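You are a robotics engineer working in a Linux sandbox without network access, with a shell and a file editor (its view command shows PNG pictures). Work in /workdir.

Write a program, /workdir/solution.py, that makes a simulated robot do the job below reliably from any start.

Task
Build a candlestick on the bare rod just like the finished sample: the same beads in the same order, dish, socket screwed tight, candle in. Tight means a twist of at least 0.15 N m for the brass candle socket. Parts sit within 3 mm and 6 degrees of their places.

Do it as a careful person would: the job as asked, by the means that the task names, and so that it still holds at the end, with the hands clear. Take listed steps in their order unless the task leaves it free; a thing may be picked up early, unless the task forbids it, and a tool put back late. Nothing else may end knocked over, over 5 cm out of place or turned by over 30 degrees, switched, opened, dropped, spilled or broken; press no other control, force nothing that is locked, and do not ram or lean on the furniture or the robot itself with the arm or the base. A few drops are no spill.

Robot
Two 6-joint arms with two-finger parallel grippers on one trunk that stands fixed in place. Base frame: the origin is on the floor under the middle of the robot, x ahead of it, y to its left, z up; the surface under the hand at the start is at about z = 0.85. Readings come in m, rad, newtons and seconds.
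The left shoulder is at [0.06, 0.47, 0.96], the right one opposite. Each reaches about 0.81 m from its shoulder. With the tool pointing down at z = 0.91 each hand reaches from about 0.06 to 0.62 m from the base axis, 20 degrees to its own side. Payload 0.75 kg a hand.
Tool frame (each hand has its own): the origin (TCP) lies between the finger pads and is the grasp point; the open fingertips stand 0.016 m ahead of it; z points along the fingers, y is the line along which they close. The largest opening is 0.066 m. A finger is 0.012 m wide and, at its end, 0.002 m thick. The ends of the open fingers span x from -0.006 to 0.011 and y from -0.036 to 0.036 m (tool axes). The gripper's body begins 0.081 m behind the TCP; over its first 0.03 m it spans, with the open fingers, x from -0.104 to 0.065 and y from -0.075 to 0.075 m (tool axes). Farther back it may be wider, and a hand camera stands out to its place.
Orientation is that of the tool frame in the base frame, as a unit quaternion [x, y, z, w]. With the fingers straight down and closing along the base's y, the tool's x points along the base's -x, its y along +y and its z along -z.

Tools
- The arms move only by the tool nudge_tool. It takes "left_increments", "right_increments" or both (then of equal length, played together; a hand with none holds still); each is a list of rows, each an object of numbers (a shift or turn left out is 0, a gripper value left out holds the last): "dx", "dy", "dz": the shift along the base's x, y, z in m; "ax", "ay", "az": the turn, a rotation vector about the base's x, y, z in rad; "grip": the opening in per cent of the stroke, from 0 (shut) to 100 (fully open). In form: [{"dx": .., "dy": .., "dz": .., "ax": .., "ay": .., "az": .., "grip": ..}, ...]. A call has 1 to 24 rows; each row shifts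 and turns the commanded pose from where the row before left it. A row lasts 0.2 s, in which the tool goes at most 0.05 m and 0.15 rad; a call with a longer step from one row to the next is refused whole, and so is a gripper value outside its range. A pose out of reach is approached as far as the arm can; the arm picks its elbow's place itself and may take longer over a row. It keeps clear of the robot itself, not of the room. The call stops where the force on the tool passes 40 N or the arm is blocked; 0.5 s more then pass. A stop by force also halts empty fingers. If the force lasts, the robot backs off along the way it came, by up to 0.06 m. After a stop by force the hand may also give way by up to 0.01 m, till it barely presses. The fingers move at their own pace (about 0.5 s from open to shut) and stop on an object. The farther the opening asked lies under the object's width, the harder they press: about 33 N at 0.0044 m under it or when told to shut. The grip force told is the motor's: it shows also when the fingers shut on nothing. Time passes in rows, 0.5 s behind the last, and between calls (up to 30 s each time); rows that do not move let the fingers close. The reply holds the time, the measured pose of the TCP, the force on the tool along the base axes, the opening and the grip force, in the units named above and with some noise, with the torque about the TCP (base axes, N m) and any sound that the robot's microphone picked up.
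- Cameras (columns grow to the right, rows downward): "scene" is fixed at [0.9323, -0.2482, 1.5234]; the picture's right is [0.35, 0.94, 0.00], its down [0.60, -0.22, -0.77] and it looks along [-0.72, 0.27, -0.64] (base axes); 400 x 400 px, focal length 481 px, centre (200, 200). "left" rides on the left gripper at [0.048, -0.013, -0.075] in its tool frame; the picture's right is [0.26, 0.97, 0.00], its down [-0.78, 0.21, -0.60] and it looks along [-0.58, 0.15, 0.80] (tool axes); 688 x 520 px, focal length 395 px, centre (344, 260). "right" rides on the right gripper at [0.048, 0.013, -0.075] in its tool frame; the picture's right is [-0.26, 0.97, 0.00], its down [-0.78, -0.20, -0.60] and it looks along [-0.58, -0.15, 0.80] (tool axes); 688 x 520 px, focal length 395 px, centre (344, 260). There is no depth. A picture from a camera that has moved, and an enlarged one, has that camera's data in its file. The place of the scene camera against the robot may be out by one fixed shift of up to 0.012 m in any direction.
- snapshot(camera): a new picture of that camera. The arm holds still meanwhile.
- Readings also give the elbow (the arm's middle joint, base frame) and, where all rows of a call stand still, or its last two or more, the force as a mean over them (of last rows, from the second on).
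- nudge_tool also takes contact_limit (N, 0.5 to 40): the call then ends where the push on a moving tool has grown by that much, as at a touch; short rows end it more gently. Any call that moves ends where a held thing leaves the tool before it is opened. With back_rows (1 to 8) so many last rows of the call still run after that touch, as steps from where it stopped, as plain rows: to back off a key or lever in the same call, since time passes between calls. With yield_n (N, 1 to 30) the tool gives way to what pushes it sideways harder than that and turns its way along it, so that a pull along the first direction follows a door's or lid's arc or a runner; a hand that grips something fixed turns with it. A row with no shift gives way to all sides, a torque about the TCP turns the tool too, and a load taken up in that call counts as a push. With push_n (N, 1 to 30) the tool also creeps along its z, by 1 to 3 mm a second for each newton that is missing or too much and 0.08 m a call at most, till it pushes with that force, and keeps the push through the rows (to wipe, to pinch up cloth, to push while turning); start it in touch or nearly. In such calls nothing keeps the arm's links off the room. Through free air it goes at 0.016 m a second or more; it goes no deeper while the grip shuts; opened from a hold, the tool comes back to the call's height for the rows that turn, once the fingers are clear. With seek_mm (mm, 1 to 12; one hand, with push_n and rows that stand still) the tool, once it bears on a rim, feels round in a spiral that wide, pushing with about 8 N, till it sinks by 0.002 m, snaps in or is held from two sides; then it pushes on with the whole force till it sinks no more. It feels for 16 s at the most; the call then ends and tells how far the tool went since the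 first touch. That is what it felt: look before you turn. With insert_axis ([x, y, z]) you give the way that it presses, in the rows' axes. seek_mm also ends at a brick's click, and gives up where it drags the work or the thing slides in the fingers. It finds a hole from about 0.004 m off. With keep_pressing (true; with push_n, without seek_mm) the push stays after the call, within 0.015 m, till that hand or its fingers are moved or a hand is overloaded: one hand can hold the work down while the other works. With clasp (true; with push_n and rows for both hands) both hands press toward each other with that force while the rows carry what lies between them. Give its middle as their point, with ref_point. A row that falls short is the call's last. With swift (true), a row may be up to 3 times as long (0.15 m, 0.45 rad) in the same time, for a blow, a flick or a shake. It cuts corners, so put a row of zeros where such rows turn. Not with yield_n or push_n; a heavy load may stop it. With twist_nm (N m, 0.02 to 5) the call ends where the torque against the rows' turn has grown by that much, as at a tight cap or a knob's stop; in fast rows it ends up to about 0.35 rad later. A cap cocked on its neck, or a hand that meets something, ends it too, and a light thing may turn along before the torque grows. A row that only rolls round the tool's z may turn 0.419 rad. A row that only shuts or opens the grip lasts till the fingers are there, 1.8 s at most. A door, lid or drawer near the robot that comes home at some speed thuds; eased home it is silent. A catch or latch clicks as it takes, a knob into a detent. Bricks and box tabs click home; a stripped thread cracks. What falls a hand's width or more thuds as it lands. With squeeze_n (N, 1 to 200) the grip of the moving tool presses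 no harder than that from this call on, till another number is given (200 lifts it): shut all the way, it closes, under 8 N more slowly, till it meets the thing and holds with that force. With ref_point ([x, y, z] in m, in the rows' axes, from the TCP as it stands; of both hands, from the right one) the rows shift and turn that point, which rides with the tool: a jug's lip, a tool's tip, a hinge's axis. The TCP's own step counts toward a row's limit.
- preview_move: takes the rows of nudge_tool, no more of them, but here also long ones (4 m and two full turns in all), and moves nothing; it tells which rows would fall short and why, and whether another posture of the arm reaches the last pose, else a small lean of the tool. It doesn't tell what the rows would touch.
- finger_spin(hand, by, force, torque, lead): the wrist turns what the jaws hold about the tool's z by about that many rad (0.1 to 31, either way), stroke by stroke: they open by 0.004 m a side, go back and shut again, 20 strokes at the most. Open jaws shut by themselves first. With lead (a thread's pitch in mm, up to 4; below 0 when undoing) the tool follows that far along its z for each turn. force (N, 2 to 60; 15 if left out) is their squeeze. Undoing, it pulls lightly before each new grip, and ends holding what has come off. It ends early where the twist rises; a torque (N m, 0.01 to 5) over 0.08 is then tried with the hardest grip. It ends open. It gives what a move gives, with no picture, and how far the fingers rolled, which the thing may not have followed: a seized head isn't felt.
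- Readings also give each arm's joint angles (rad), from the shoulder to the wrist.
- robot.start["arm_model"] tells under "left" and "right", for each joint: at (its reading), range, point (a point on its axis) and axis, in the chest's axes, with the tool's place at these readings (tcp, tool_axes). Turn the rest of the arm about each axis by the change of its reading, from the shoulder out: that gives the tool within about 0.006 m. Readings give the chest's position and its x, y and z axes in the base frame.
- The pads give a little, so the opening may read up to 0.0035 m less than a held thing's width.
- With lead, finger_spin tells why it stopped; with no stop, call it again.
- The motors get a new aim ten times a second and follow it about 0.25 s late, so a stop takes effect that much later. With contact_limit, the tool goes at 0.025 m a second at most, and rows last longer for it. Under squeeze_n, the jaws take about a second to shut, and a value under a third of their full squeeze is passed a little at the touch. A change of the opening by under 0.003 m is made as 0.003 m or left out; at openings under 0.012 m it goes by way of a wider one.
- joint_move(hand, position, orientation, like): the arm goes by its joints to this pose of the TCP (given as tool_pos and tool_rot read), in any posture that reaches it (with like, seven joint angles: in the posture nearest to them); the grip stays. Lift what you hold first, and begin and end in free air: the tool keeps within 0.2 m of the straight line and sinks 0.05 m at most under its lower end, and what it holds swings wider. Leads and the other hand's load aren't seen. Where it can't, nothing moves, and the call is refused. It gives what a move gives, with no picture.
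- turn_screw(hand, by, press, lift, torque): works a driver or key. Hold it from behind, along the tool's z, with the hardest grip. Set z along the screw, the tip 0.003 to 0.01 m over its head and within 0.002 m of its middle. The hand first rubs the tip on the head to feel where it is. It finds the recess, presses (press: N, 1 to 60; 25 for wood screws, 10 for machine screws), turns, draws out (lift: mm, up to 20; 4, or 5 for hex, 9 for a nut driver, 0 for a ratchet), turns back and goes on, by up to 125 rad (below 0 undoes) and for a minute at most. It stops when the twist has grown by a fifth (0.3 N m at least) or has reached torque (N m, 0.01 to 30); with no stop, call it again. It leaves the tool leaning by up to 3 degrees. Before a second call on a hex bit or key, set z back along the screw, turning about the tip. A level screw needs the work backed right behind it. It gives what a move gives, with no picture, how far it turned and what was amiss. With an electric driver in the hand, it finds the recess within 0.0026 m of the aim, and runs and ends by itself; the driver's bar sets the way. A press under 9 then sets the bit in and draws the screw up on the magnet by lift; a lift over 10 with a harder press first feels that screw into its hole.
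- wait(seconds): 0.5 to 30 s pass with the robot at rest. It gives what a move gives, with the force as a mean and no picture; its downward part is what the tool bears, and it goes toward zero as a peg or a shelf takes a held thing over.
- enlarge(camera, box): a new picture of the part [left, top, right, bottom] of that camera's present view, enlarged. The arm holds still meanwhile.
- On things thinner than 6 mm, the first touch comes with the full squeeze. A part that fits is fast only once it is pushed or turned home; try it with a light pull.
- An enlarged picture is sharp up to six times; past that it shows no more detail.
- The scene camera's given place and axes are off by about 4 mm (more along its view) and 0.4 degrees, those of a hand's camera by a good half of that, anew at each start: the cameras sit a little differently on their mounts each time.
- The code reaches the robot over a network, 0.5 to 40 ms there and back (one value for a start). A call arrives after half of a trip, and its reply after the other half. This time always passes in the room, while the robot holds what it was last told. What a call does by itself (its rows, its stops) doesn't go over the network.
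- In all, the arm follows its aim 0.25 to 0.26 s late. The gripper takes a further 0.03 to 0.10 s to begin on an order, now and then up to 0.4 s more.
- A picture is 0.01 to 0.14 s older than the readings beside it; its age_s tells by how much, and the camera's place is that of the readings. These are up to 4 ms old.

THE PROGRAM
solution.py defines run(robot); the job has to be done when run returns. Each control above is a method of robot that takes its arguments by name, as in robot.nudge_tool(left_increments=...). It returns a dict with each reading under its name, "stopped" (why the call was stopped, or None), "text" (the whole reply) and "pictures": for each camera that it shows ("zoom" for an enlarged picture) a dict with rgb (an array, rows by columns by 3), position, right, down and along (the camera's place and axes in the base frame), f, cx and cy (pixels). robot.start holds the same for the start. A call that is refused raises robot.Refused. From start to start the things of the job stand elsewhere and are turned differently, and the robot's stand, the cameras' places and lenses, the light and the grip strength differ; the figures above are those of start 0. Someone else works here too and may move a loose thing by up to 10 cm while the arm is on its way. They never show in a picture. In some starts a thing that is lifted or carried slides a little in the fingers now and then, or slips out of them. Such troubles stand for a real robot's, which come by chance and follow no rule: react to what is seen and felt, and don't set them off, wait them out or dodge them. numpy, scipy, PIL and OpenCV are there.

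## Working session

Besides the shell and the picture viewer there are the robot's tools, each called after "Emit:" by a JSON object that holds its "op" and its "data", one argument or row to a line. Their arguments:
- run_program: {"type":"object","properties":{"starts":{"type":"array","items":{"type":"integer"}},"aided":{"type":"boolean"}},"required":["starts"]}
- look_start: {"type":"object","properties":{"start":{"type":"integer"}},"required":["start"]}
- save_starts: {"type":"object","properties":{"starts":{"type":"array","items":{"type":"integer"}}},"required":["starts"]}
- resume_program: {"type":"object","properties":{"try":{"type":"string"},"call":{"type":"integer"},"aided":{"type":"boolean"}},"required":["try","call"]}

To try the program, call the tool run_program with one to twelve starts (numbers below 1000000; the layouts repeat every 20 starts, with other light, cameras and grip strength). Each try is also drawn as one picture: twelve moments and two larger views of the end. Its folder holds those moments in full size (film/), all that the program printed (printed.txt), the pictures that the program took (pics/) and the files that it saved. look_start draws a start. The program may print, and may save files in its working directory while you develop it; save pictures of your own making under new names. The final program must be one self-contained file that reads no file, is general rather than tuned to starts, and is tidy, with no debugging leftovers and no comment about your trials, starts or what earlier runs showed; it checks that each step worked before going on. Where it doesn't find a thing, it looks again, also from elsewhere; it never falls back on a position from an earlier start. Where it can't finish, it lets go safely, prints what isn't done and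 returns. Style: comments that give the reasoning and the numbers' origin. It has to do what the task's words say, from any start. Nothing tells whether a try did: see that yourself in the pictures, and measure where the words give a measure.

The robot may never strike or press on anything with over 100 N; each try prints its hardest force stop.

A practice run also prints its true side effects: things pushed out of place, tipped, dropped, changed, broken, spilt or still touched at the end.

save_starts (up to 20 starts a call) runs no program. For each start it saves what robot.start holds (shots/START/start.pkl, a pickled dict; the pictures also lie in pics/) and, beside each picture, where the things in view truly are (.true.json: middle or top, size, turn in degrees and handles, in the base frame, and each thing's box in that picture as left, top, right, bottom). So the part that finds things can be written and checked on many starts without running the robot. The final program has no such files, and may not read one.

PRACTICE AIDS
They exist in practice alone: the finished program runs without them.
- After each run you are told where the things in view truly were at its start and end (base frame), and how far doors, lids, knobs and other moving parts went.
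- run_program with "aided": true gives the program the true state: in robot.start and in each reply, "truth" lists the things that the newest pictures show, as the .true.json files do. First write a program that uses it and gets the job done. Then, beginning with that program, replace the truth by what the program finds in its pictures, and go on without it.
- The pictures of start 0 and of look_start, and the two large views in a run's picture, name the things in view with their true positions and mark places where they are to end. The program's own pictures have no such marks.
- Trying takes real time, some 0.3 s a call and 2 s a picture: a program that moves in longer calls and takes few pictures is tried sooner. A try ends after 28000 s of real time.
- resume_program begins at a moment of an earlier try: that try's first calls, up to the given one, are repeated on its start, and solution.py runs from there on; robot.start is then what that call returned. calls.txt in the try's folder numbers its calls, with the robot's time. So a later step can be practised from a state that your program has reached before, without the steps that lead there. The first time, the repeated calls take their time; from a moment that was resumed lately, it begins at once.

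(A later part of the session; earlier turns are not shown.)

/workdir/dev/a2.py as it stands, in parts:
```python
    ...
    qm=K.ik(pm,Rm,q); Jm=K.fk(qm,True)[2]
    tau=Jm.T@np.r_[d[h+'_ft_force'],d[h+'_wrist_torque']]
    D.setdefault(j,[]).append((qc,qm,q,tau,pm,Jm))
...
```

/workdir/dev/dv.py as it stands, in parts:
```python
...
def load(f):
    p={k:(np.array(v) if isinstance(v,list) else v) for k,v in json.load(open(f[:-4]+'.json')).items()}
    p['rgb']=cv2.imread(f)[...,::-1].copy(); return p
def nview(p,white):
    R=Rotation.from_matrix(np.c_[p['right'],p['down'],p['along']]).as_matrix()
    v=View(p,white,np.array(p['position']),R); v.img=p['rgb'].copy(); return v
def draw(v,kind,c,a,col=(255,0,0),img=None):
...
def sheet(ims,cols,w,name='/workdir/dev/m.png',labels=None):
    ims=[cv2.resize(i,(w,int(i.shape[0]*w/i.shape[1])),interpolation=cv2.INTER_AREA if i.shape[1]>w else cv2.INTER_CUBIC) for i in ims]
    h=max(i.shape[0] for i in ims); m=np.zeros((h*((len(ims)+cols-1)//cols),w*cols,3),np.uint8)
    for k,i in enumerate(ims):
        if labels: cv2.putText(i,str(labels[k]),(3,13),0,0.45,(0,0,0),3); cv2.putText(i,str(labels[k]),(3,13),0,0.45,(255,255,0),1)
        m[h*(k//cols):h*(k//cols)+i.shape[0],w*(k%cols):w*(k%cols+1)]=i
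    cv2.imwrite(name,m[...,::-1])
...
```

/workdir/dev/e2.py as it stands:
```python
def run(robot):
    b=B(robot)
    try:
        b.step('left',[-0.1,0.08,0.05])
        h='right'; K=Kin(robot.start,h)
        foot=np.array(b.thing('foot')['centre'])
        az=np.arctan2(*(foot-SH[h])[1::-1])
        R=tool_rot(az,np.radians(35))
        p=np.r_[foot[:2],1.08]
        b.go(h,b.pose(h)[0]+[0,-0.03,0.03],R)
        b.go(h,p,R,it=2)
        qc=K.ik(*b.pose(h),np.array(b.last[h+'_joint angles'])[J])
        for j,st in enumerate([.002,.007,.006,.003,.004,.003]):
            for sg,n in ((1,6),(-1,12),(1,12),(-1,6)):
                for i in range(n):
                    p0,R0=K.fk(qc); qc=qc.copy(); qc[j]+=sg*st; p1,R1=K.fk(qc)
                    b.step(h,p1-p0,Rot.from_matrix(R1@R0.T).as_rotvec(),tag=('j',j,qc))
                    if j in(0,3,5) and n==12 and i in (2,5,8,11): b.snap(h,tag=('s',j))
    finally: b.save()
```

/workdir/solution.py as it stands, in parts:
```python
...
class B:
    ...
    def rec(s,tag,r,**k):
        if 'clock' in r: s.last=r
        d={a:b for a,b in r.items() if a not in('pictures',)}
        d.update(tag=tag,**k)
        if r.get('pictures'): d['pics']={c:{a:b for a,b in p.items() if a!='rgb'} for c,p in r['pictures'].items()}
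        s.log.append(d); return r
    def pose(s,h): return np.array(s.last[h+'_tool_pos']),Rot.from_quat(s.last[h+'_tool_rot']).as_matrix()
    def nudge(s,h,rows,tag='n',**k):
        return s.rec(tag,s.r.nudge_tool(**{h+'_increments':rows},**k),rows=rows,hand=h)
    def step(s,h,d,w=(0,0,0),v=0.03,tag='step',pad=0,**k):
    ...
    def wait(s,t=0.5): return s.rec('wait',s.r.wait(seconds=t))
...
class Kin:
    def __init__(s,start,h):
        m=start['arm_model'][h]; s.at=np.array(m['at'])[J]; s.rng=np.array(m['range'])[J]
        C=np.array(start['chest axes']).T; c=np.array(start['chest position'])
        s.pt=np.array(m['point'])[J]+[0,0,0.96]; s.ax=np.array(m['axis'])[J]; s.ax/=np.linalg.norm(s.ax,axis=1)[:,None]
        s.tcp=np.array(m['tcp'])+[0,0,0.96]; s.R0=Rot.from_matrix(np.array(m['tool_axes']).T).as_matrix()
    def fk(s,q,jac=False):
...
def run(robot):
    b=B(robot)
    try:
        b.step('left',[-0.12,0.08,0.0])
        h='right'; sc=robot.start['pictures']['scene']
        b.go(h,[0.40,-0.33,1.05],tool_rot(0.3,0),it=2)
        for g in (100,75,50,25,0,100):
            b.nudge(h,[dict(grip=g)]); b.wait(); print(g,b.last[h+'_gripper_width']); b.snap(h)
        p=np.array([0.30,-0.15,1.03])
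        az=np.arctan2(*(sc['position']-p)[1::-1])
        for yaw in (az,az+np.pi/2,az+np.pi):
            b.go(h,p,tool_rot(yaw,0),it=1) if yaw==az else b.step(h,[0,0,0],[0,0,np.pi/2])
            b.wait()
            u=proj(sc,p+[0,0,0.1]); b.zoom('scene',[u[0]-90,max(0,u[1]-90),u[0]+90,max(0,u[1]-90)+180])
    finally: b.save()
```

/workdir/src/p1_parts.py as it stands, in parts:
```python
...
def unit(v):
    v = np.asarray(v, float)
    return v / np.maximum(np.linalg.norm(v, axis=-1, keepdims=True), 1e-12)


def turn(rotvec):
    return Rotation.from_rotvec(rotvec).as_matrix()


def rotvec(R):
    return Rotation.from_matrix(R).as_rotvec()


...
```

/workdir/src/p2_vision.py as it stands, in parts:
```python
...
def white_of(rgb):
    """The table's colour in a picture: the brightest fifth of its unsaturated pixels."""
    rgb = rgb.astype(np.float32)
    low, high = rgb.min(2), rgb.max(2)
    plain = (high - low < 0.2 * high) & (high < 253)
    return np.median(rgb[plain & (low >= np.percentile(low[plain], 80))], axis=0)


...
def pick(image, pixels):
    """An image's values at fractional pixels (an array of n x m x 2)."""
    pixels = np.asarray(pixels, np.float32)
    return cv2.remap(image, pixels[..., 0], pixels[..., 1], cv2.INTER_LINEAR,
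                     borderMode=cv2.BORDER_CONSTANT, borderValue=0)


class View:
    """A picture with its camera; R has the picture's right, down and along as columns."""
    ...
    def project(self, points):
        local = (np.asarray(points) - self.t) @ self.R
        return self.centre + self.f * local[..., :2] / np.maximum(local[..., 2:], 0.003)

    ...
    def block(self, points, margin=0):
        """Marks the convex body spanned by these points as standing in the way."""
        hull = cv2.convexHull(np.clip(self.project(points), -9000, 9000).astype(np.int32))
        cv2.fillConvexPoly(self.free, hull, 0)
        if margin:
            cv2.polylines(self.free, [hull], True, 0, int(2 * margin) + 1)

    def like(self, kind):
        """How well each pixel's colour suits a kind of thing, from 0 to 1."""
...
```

```bash
cd /workdir; cat >> src/p2_vision.py <<'E'
def colour_match(view, kind, centres, axis=UP):
    """For each place: how well the colour suits inside the part's outline, and just outside."""
    shape = SHAPES[kind]
    rays = unit(centres - view.t)
    e = unit(np.cross(rays, axis + [1e-6, 0, 0]))
    a = np.linspace(0, 2 * np.pi, 16, endpoint=False)[:, None]
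    ways = np.cos(a) * e[:, None] + np.sin(a) * np.cross(rays, e)[:, None]
    along = ways @ axis
    sideways = ways - along[..., None] * axis
    # The body's farthest point in each of these directions lies on its outline.
    r, z = shape.profile[np.argmax(np.linalg.norm(sideways, axis=2)[..., None] * shape.profile[:, 0]
                                   + along[..., None] * shape.profile[:, 1], axis=2)].transpose(2, 0, 1)
    edge = r[..., None] * unit(sideways) + z[..., None] * axis
    means = []
    for offsets in (np.concatenate([0.8 * edge, 0.45 * edge], axis=1), edge + 0.005 * ways):
        u = view.project(centres[:, None] + offsets)
        free = pick(view.free, u)
        means.append((pick(view.like(kind), u) * free).sum(1) / np.maximum(free.sum(1), 0.55 * free.shape[1]))
    return means


def candidates(view, kind, allowed, count=3, axis=UP, height=None):
    """The places on the table where the colours look most like this part, with their scores."""
    shape = SHAPES[kind]
    height = TABLE + shape.height / 2 if height is None else height
    stride = int(np.clip(view.f / 0.6 * shape.radius / 9, 2, 8))
    near = cv2.dilate(view.like(kind) * view.free, np.ones((5, 5)))
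    rows, columns = np.nonzero(near[::stride, ::stride] > 0.4)
    rays = np.c_[(np.c_[columns, rows] * stride - view.centre) / view.f, np.ones(len(rows))] @ view.R.T
    rays = rays[rays[:, 2] < -0.1]
    centres = view.t + rays * ((height - view.t[2]) / rays[:, 2:])
    centres = centres[allowed(centres)]
    centres = centres[::len(centres) // 8000 + 1]
    if not len(centres):
        return []
    inside, outside = colour_match(view, kind, centres, axis)
    score = inside - 0.8 * outside
    found = []
    while len(found) < count and score.max() > 0.15:
        best = np.argmax(score)
        found.append((centres[best], float(score[best])))
        score[np.linalg.norm(centres - centres[best], axis=1) < 1.5 * shape.radius] = 0
    return found


E
cat > src/p3_arm.py <<'E'
# ----------------------------------------------------------------------------------------
# The arms: geometry, the errors of their readings, and moving against joint friction.
# ----------------------------------------------------------------------------------------

TIP = 0.016                     # the fingertips stand this far ahead of the TCP
OPEN = 0.066
JOINTS = [0, 1, 3, 4, 5, 6]     # of the seven readings, the third is a dummy
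CAMERA_PLACE = {"left": np.array([0.0477, -0.0125, -0.0749]), "right": np.array([0.0477, 0.0125, -0.0749])}
# Half the width of each joint's dead band (rad), measured by moving it to and fro.
DEAD_BAND = np.array([2, 15, 6, 3, 4, 3]) * 0.001


def about(axis, a):
    """Rotation matrices about y (1) or z (2), for an array of angles."""
    i, j = (axis + 1) % 3, (axis + 2) % 3
    R = np.zeros(np.shape(a) + (3, 3))
    R[..., axis, axis] = 1
    R[..., i, i] = R[..., j, j] = np.cos(a)
    R[..., j, i] = np.sin(a)
    R[..., i, j] = -np.sin(a)
    return R


def tool_axes(yaw, tilt):
    """Fingers down and closing level, then tipped by `tilt` toward the heading `yaw`."""
    return about(2, yaw) @ about(1, np.pi - np.asarray(tilt))


def wrap(a):
    return (a + np.pi) % (2 * np.pi) - np.pi


def picture_axes(picture):
    return Rotation.from_matrix(np.c_[picture["right"], picture["down"], picture["along"]]).as_matrix()


def finger_bodies(width):
    """Each finger as two convex bodies (tool frame): from its tip to its knee, and on to its root."""
    bodies = []
    for side in (-1, 1):
        tip = [(x, y, TIP) for x in (-0.0022, 0.0095) for y in (0, 0.002)]
        knee = [(x, y, -0.040) for x in (-0.022, 0.027) for y in (0.002, 0.025)]
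        root = [(x, y, z) for x, z in ((-0.027, -0.055), (0.036, -0.046), (0.036, -0.060), (-0.02, -0.081), (0.02, -0.081))
                for y in (0.002, 0.028)]
        for body in (tip + knee, knee + root):
            bodies.append((np.array(body) + [0, width / 2, 0]) * [1, side, 1])
    return bodies


class Arm:
    """One arm. Its joint angles q are: heading, upper arm's lean, elbow, roll, pitch, roll.

    "Read" poses are those that the motors tell; p and R are the true ones, in the frame in
    which the table is level at TABLE.
    """

    def __init__(self, robot, name):
        self.robot, self.name = robot, name
        start, model = robot.start, robot.start["arm_model"][name]
        chest = np.array(start["chest position"])
        points = np.array(model["point"])[JOINTS] + chest
        tcp = np.array(model["tcp"]) + chest
        self.shoulder = points[1]
        self.links = np.linalg.norm([points[2] - points[1], points[4] - points[2], tcp - points[4]], axis=1)
        q = self.joints_for(tcp, np.array(model["tool_axes"]).T)[0]
        self.signs = np.sign(np.sum(self.jacobian(q)[3:].T * np.array(model["axis"])[JOINTS], axis=1))
        self.zero = q - self.signs * np.array(model["at"])[JOINTS]
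        self.limits = np.sort(self.zero[:, None] + self.signs[:, None] * np.array(model["range"])[JOINTS])

        picture = start["pictures"][name]
        R = Rotation.from_quat(start[name + "_tool_rot"]).as_matrix()
        self.white = white_of(picture["rgb"])
        self.camera_axes = R.T @ picture_axes(picture)
        # The TCP's reading and the camera's place differ by a fixed bias of a millimetre or so.
        self.bias = start[name + "_tool_pos"] - (picture["position"] - R @ CAMERA_PLACE[name])
        self.camera_place = CAMERA_PLACE[name].copy()
        # Joint offsets (6), give under weight (4), camera's turn (3), shoulder's shift (3).
        self.errors = np.zeros(16)

        self.band = DEAD_BAND.copy()
        self.lead = np.zeros(6)         # where each joint's command lies in its dead band
        self.way = np.zeros(6)          # which way each joint last slid
        self.note(start)

    # --- geometry

    def chain(self, q):
        """Elbow, wrist, TCP, and the frames after the forearm, its roll, and at the tool."""
        q = np.asarray(q)
        heading = about(2, q[..., 0])
        elbow = self.shoulder + self.links[0] * (heading @ about(1, q[..., 1]))[..., 2]
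        forearm = heading @ about(1, q[..., 1] + q[..., 2])
        wrist = elbow + self.links[1] * forearm[..., 2]
        rolled = forearm @ about(2, q[..., 3])
        R = rolled @ about(1, q[..., 4]) @ about(2, q[..., 5])
        return elbow, wrist, wrist + self.links[2] * R[..., 2], forearm, rolled, R

    def pose_for(self, q):
        chain = self.chain(q)
        return chain[2], chain[5]

    def jacobian(self, q):
        elbow, wrist, p, forearm, rolled, R = self.chain(q)
        axes = np.array([UP, forearm[:, 1], forearm[:, 1], forearm[:, 2], rolled[:, 1], R[:, 2]])
        return np.vstack([np.cross(axes, p - [self.shoulder, self.shoulder, elbow, wrist, wrist, wrist]).T, axes.T])

    def joints_for(self, p, R):
        """Joint angles (elbow up) for a pose, and the length by which the arm could still stretch."""
        a, b, c = self.links
        d = p - c * R[..., 2] - self.shoulder
        far = np.linalg.norm(d, axis=-1)
        heading = np.arctan2(d[..., 1], d[..., 0])
        bend = np.arccos(np.clip((far ** 2 - a * a - b * b) / (2 * a * b), -1, 1))
        lean = np.arccos(d[..., 2] / far) - np.arctan2(b * np.sin(bend), a + b * np.cos(bend))
        W = np.swapaxes(about(2, heading) @ about(1, lean + bend), -1, -2) @ R
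        return np.stack([heading, lean, bend, np.arctan2(W[..., 1, 2], W[..., 0, 2]),
                         np.arccos(np.clip(W[..., 2, 2], -1, 1)),
                         np.arctan2(W[..., 2, 1], -W[..., 2, 0])], axis=-1), a + b - far

    def joint_errors(self, q, errors):
        """True minus read joint angles: a fixed offset, and a give in step with the weight's torque."""
        elbow, wrist, _, forearm, rolled, R = self.chain(q)
        # The links as point masses (kg), as usual for an arm of this size.
        upper = (0.8, 0.3 * self.shoulder + 0.7 * elbow)
        lower = (0.7, (elbow + wrist) / 2)
        hand = (0.9, wrist + 0.08 * R[..., 2] - 0.015 * R[..., 0])
        torques = [sum(np.sum(np.cross(at - pivot, -9.81 * mass * UP) * axis, -1) for mass, at in masses)
                   for pivot, axis, masses in ((self.shoulder, forearm[..., 1], (upper, lower, hand)),
                                               (elbow, forearm[..., 1], (lower, hand)),
                                               (wrist, forearm[..., 2], (hand,)),
                                               (wrist, rolled[..., 1], (hand,)))]
        result = np.zeros(np.shape(q)) + errors[:6]
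        result[..., 1:5] += np.stack(torques, -1) * errors[6:10]
        return result

    def true_pose(self, p, R, errors=None):
        """Where the tool truly is when it is read at p, R."""
        errors = self.errors if errors is None else errors
        q = self.joints_for(p, R)[0]
        (p0, R0), (p1, R1) = self.pose_for(q), self.pose_for(q + self.joint_errors(q, errors))
        return p + p1 - p0 + errors[13:], R1 @ np.swapaxes(R0, -1, -2) @ R

    def read_joints(self, p, R):
        """The joint readings at which the tool is truly at p, R."""
        true = self.joints_for(p - self.errors[13:], R)[0]
        return true - self.joint_errors(true - self.joint_errors(true, self.errors), self.errors)

    def camera_pose(self, p, R, errors=None):
        """The camera's true place and axes when the tool is read at p, R."""
        errors = self.errors if errors is None else errors
        p, R = self.true_pose(p, R, errors)
        return p + R @ self.camera_place, R @ turn(errors[10:13]) @ self.camera_axes

    # --- readings and pictures

    def note(self, reply):
        n = self.name
        self.q = self.zero + self.signs * np.array(reply[n + "_joint angles"])[JOINTS]
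        self.width = reply[n + "_gripper_width"]
        self.force = np.array(reply.get(n + "_mean force", reply[n + "_ft_force"]))
        self.set_read(reply[n + "_tool_pos"] - self.bias, Rotation.from_quat(reply[n + "_tool_rot"]).as_matrix())
        return reply

    def set_read(self, p, R):
        self.read = p, R
        self.p, self.R = self.true_pose(p, R)

    def heading(self):
        """The tool's present yaw and tilt."""
        yaw = np.arctan2(-self.R[0, 1], self.R[1, 1])
        return yaw, np.arctan2(self.R[:2, 2] @ [np.cos(yaw), np.sin(yaw)], -self.R[2, 2])

    def view_of(self, picture):
        R = picture_axes(picture) @ self.camera_axes.T
        self.set_read(picture["position"] - R @ CAMERA_PLACE[self.name], R)
        view = View(picture, self.white, *self.camera_pose(*self.read))
        view.read = self.read
        for body in finger_bodies(self.width):
            view.block(self.p + body @ self.R.T, view.f * 0.009)
        return view

    def look(self):
        return self.view_of(self.robot.snapshot(camera=self.name)["pictures"][self.name])

    def look_at(self, points):
        """A picture enlarged till these points just fit into it."""
        picture = self.robot.start["pictures"][self.name]
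        box = box_around(picture, *self.camera_pose(*self.read), points)
        return self.view_of(self.robot.enlarge(camera=self.name, box=box)["pictures"]["zoom"])

    # --- moving

    def send(self, rows, **options):
        return self.note(self.robot.nudge_tool(**{self.name + "_increments": rows}, **options))

    def rest(self, seconds=0.5):
        return self.note(self.robot.wait(seconds=seconds))

    def grip(self, width, **options):
        return self.send([{"grip": float(np.clip(100 * width / OPEN, 0, 100))}], **options)

    def follow(self, changes, least=0.0015, **options):
        """Takes the joints through these changes from their present angles, one row each.

        A joint stays put till its command has crossed its dead band, so the command leads
        by that much. Joints that are to move by less than `least` are left alone.
        """
        start = self.q.copy()
        changes = changes * (np.abs(changes).max(axis=0) > least)
        lead, turning_point, commands = self.lead.copy(), np.zeros(6), [self.lead.copy()]
        for change in np.vstack([changes[1:], changes[-1:]]):
            way = np.sign(change - turning_point) * (np.abs(change - turning_point) > least)
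            lead = np.where(way * lead < way * way * self.band, way * self.band, lead)
            turning_point = np.where(way != 0, change, turning_point)
            commands.append(changes[len(commands) - 1] + lead)
        p, R = self.pose_for(self.joints_for(*self.read)[0] + np.array(commands))
        rows = []
        for shift, twist in zip(np.diff(p, axis=0), rotvec(R[1:] @ np.swapaxes(R[:-1], 1, 2))):
            n = int(max(np.linalg.norm(shift) / 0.048, np.linalg.norm(twist) / 0.145)) + 1
            rows += [dict(zip(("dx", "dy", "dz", "ax", "ay", "az"), (np.r_[shift, twist] / n).tolist()))] * n
        for i in range(0, len(rows), 24):
            reply = self.send(rows[i:i + 24], **options)
            if reply["stopped"]:
                self.lead[:], self.way[:] = 0, 0
                return reply
        moved = self.q - start
        self.lead += commands[-1] - commands[0] - moved
        way = np.where(np.abs(changes).max(axis=0) > 0.06, np.sign(lead), np.sign(moved) * (np.abs(moved) > 0.003))
        # A short move that reverses a joint shows how wide its dead band really is.
        shown = (way * self.way < 0) & (np.abs(changes).max() < 0.06)
        self.band[shown] += 0.25 * (way * self.lead - self.band)[shown]
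        self.band = np.clip(self.band, 0.4 * DEAD_BAND, 2 * DEAD_BAND)
        self.lead = np.clip(np.where(way != 0, way * self.band, self.lead), -2 * self.band, 2 * self.band)
        self.way = np.where(way != 0, way, self.way)
        return reply

    def through(self, p, R, **options):
        """Takes the tool through these true poses."""
        return self.follow(wrap(self.read_joints(p, R) - self.joints_for(*self.read)[0]), **options)

    def straight(self, p, R=None, step=0.02, **options):
        """Moves the tool on a straight line, in rows of about `step`."""
        twist = np.zeros(3) if R is None else rotvec(R @ self.R.T)
        n = int(max(np.linalg.norm(p - self.p) / step, np.linalg.norm(twist) / (5 * step))) + 1
        s = np.arange(1, n + 1)[:, None] / n
        return self.through(self.p + s * (p - self.p), turn(s * twist) @ self.R, **options)

    def shift(self, d, step=0.004, **options):
        """A small shift by the three big joints alone: the wrist's joints only move in jerks."""
        change = np.r_[np.linalg.solve(self.jacobian(self.q)[:3, :3], d), 0, 0, 0]
        n = int(np.linalg.norm(d) / step) + 1
        return self.follow(np.arange(1, n + 1)[:, None] / n * change, least=0.0005, **options)

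    def settle(self, p, R, near=0.0015, level=0.012, tries=4):
        """Corrects what a move has left over, till the tool is this near its aim."""
        for _ in range(tries):
            if np.linalg.norm(rotvec(R @ self.R.T)) > level:
                self.straight(p, R, step=0.006)
            elif np.linalg.norm(p - self.p) > near:
                self.shift(p - self.p)
            else:
                break


def box_around(picture, t, R, points):
    """The box of a camera's view, in its own proportions, that holds these points."""
    size = np.array(picture["rgb"].shape[1::-1], float)
    local = (np.reshape(points, (-1, 3)) - t) @ R
    u = [picture["cx"], picture["cy"]] + picture["f"] * local[:, :2] / np.maximum(local[:, 2:], 0.01)
    half = size / 2 * np.clip((np.ptp(u, axis=0) / size).max(), 1 / 6, 1)      # sharp up to six times
    middle = np.clip((u.min(0) + u.max(0)) / 2, half, size - half)
    return np.r_[middle - half, middle + half].round(1).tolist()


E
cat > src/p4_plan.py <<'E'
# ----------------------------------------------------------------------------------------
# Keeping clear: the room is a list of upright cylinders (x, y, radius, top), the hand a
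# cloud of points, the arm's links a row of balls. A pose is (x, y, z, yaw, tilt).
# ----------------------------------------------------------------------------------------

def grid(xs, ys, zs):
    return np.array(list(itertools.product(xs, ys, zs)), float)


def hand_points(width):
    """Points over the gripper's surface, some 12 mm apart (tool frame)."""
    points = [grid(np.linspace(-0.036, 0.036, 6), np.linspace(-0.075, 0.075, 11), (-0.081, -0.11)),     # rail
              grid((-0.104, -0.084, -0.064), (-0.025, 0, 0.025), (-0.081, -0.11, -0.14)),               # block
              grid((0.042, 0.065), (-0.025, 0, 0.025), (-0.068, -0.095))]                               # camera
    for body in finger_bodies(width)[::2]:
        for s in (0, 0.15, 0.3, 0.5, 0.75, 1, 1.25):
            corners = body[:4] + s * (body[4:] - body[:4])
            points += [corners, (corners[:2] + corners[2:]) / 2]
    for body in finger_bodies(width)[1::2]:
        points.append(body[4:])
    return np.vstack(points)


def gap_to(points, cylinders):
    """Distance from each set of points (n x m x 3) to the nearest cylinder."""
    if not len(cylinders):
        return np.full(len(points), 1.0)
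    x, y, radius, top = np.array(cylinders, np.float32).T
    points = points.astype(np.float32)[..., None]
    beside = np.hypot(points[..., 0, :] - x, points[..., 1, :] - y) - radius
    above = points[..., 2, :] - top
    gap = np.hypot(np.maximum(beside, 0), np.maximum(above, 0)) + np.minimum(np.maximum(beside, above), 0)
    return gap.min(axis=(1, 2))


def reach_margin(arm, poses):
    """How much reach each pose leaves (m; below 0 there is none), a joint's last 0.1 rad as 0.01 m."""
    poses = np.atleast_2d(poses)
    q, stretch = arm.joints_for(poses[:, :3], tool_axes(poses[:, 3], poses[:, 4]))
    room = np.minimum(q - arm.limits[:, 0], arm.limits[:, 1] - q)[:, [0, 1, 3, 4, 5]].min(axis=1)
    # The wrist must not come near straight, where its two rolls whirl round.
    return np.min([stretch, 0.1 * room + 0.002, 0.1 * (q[:, 4] - 0.3)], axis=0)


def clearance(arm, poses, cloud, cylinders):
    """The least distance from hand, load and arm to the things on the table, for each pose."""
    poses = np.atleast_2d(poses)
    R = tool_axes(poses[:, 3], poses[:, 4])
    elbow, wrist, tcp = arm.chain(arm.joints_for(poses[:, :3], R)[0])[:3]
    s = np.linspace(0, 1, 7)[:, None]
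    balls = np.concatenate([elbow[:, None] + s * (wrist - elbow)[:, None],
                            wrist[:, None] + s[1:3] * 1.2 * (tcp - wrist)[:, None]], axis=1)
    return np.minimum(gap_to(poses[:, None, :3] + cloud @ np.swapaxes(R, 1, 2), cylinders),
                      gap_to(balls, cylinders) - 0.045)


def between(corners, step):
    """Poses along the legs between corners, the first left out; a radian counts as 0.25 m."""
    poses = []
    for a, b in zip(corners[:-1], corners[1:]):
        n = int(max(np.linalg.norm((b - a)[:3]), 0.25 * np.linalg.norm((b - a)[3:])) / step) + 1
        poses.append(a + np.arange(1, n + 1)[:, None] / n * (b - a))
    return np.vstack(poses)


def find_way(arm, start, goal, cloud, cylinders):
    """The corners of a short way between two poses that keeps clear of all things, or None."""
    ends = np.array([start, goal])
    end_gaps = clearance(arm, ends, cloud, cylinders)
    end_reach = reach_margin(arm, ends).min()

    def fits(corners):
        poses = between(corners, 0.012)
        if reach_margin(arm, poses).min() < min(0.008, end_reach - 0.002):
            return False
        # 25 mm covers what the arm trails and sags on its way. An end may lie nearer to a
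        # thing than that; from there the room has to grow with the distance.
        away = np.linalg.norm(poses[:, None, :3] - ends[:, :3], axis=2)
        need = np.minimum(0.025, (end_gaps - 0.002 + 0.25 * np.maximum(away - 0.012, 0)).min(axis=1))
        lowest = min(start[2], goal[2], TABLE + 0.09) - 0.001
        return poses[:, 2].min() > lowest and np.all(clearance(arm, poses, cloud, cylinders) > need)

    def raised(pose, z, back):
        return np.r_[pose[:2] + back * unit((arm.shoulder - pose[:3])[:2]), max(z, pose[2]), pose[3:]]

    ways = [[start, goal]]
    for z in TABLE + np.array([0.09, 0.13, 0.17, 0.21, 0.25, 0.30]):
        for back in (0, 0.06):
            a, b = raised(start, z, back), raised(goal, z, back)
            ways += [[start, a, goal], [start, b, goal], [start, a, b, goal]]
    random = np.random.default_rng(0)
    for _ in range(500):
        via = (start + goal) / 2 + random.normal(size=5) * [0.09, 0.12, 0.06, 0.4, 0.15]
        via[2] = max(via[2], TABLE + 0.1)
        a, b = (raised(end, end[2] + random.choice([0, 0.05, 0.1]), random.choice([0, 0, 0.05])) for end in ends)
        ways.append([start, a, via, b, goal])
    ways.sort(key=lambda way: np.linalg.norm(np.diff(way, axis=0) * [1, 1, 1, 0.1, 0.1], axis=1).sum() + 0.02 * len(way))
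    return next((way for way in ways if fits(way)), None)


def travel(arm, way):
    """Goes along a way at 0.12 m/s, slower into each corner so that the lagging arm doesn't cut it."""
    poses = []
    for a, b in zip(way[:-1], way[1:]):
        leg = between([a, b], 0.024)
        last = leg[-2] if len(leg) > 1 else a
        if np.abs(b - a).max() > 1e-6:
            poses += [leg[:-1], last + np.array([[0.55], [0.87], [1]]) * (b - last)]
    if not poses:
        return None
    poses = np.vstack(poses)
    return arm.through(poses[:, :3], tool_axes(poses[:, 3], poses[:, 4]))["stopped"]


E
cat > dev/rec.py <<'E'


# ---- development only: records every call
import pickle as _pk
class Rec:
    def __init__(s,r):
        s._r=r; s.start=r.start; s.Refused=r.Refused; s.log=[]; s.truth={}; s.n=0; s._t(r.start); s.clock=0
    def _t(s,r):
        K={'teal':'teal','yellow':'yellow','green':'green','blue':'blue ball','purple':'purple','red':'red ring','pink':'pink','black':'black disc','orange':'orange','dish':'drip dish','socket':'socket','candle':'cream candle','foot':'candlestick foot','sample':'sample','block':'candle block'}
        for t in r.get('truth') or []:
            for k,n in K.items():
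                if n in t['name'] and 'centre' in t: s.truth[k]=t
            if 'cup' in t['name']: s.truth['cup%d'%round(t['centre'][1]*20)]=t
    def __getattr__(s,name):
        f=getattr(s._r,name)
        def g(**k):
            r=f(**k); s._t(r); s.n+=1; s.clock=r.get('clock',s.clock)
            d={a:b for a,b in r.items() if a!='pictures'}; d.update(call=name,args=k,n=s.n)
            if r.get('pictures'): d['pics']={c:{a:b for a,b in p.items() if a!='rgb'} for c,p in r['pictures'].items()}
            s.log.append(d); return r
        return g
    def save(s,**k): _pk.dump(dict(log=s.log,start=s.start,**k),open('log.pkl','wb'))
E
cat > dev/e5.py <<'E'
def run(robot):
    robot=Rec(robot); np.set_printoptions(precision=1,suppress=True,linewidth=200)
    try:
        arms={h:Arm(robot,h) for h in HANDS}; T=robot.truth
        cyl=[]
        for k,t in T.items():
            x,y,_=t['centre']; top=t['foot_top_z'][1]
            if k=='foot': cyl+=[(x,y,.052,.872),(x,y,.008,top)]
            elif k=='sample': cyl+=[(x,y,.052,.872),(x,y,.028,1.025),(x,y,.014,top)]
            else: cyl.append((x,y,t['size'][0]/2,top))
        cloud=hand_points(OPEN); rng=np.random.default_rng(1)
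        def go(a,g):
            w=find_way(a,np.r_[a.p,a.heading()],np.array(g,float),cloud,cyl)
            if w is None: print('no way',g); return False
            s=travel(a,w); R=tool_axes(g[3],g[4]); e0=(a.p-g[:3])*1e3; r0=rotvec(a.R@R.T)*1e3; n=robot.n
            a.settle(np.array(g[:3]),R,near=0.0007,tries=6)
            print(a.name,len(w),s,e0,r0,'->',robot.n-n,(a.p-g[:3])*1e3,rotvec(a.R@R.T)*1e3,'band',a.band*1e3)
            a.rest(); return True
        park={'left':[0.21,0.36,1.10,-0.4,0],'right':[0.23,-0.38,1.10,0.4,0]}
        for h in HANDS: go(arms[h],park[h])
        sc=robot.start['pictures']['scene']
        for k,t in T.items():
            if k in SHAPES or k=='cup0':
                c=np.array(t['centre'])
                if k=='foot': c[2]=0.86
                robot.enlarge(camera='scene',box=box_around(sc,sc['position'],picture_axes(sc),c+grid(*[(-.03,.03)]*3)*(1.4 if k in('foot','cup0') else 1))); robot.log[-1]['kind']=k
        for h,sg in(('left',1),('right',-1)):
            a=arms[h]; n=0
            while n<12:
                g=np.array([rng.uniform(.26,.45),sg*rng.uniform(-.03,.33),rng.uniform(.93,1.1),0,rng.choice([0,.3,.6])])
                g[3]=np.arctan2(*(g[:3]-a.shoulder)[1::-1])+rng.uniform(-.7,.7)
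                if reach_margin(a,g)[0]<0.015 or clearance(a,g,cloud,cyl)[0]<0.035: continue
                R=tool_axes(g[3],g[4]); C=R@a.camera_axes; t=g[:3]+R@a.camera_place
                loc=(np.array([T[k]['centre'] for k in BEADS if k in T])-t)@C; u=loc[:,:2]/loc[:,2:]*395+[344,260]
                vis=(loc[:,2]>0)&(u[:,1]>25)&(u[:,0]>30)&(u[:,0]<660)&((u[:,1]<130)|((abs(u[:,0]-344)<100)&(u[:,1]<480)))
                if vis.sum()<3: continue
                if go(a,g): a.look(); n+=1
            go(a,park[h])
    finally: robot.save()
E
cat > dev/mk.sh <<'E'
#!/bin/bash
cd /workdir; cat src/p*.py dev/rec.py "$@" > solution.py; python3 -m py_compile solution.py
E
chmod +x dev/mk.sh; dev/mk.sh dev/e5.py
cat > dev/a7.py <<'E'
exec(open('/workdir/dev/dv.py').read())
class R0: pass
ims=[]
for run,fs in (('007_start5',['007_right','013_right','020_right']),('006_start0',['004_left','050_right'])):
  L=pickle.load(open(f'runs/{run}/log.pkl','rb')); r=R0(); r.start=pickle.load(open('shots/%s/start.pkl'%run.split('start')[1],'rb'))
  for f,w in zip(fs,(.066,.033,0) if '007' in run else (.066,.066)):
    a=Arm(r,f[4:]); a.width=w; p=load(f'runs/{run}/pics/{f}.png'); v=a.view_of(p); im=p['rgb'].copy(); im[...,0]=np.where(v.free>0,im[...,0],im[...,0]//2+110); ims.append(im)
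print(a.signs,a.zero*1e3,a.links*1e3,a.limits)
sheet(ims,3,500)
E
python3 dev/a7.py
```

```text
[1. 1. 1. 1. 1. 1.] [   0.1  195.9 -195.8   -0.7   -0.4    0.8] [305.9 300.  199.8] [[-3.1  3.1]
 [-1.6  1.4]
 [-0.2  2.9]
 [-3.1  3.1]
 [-1.8  2.2]
 [-3.1  3.1]]
```

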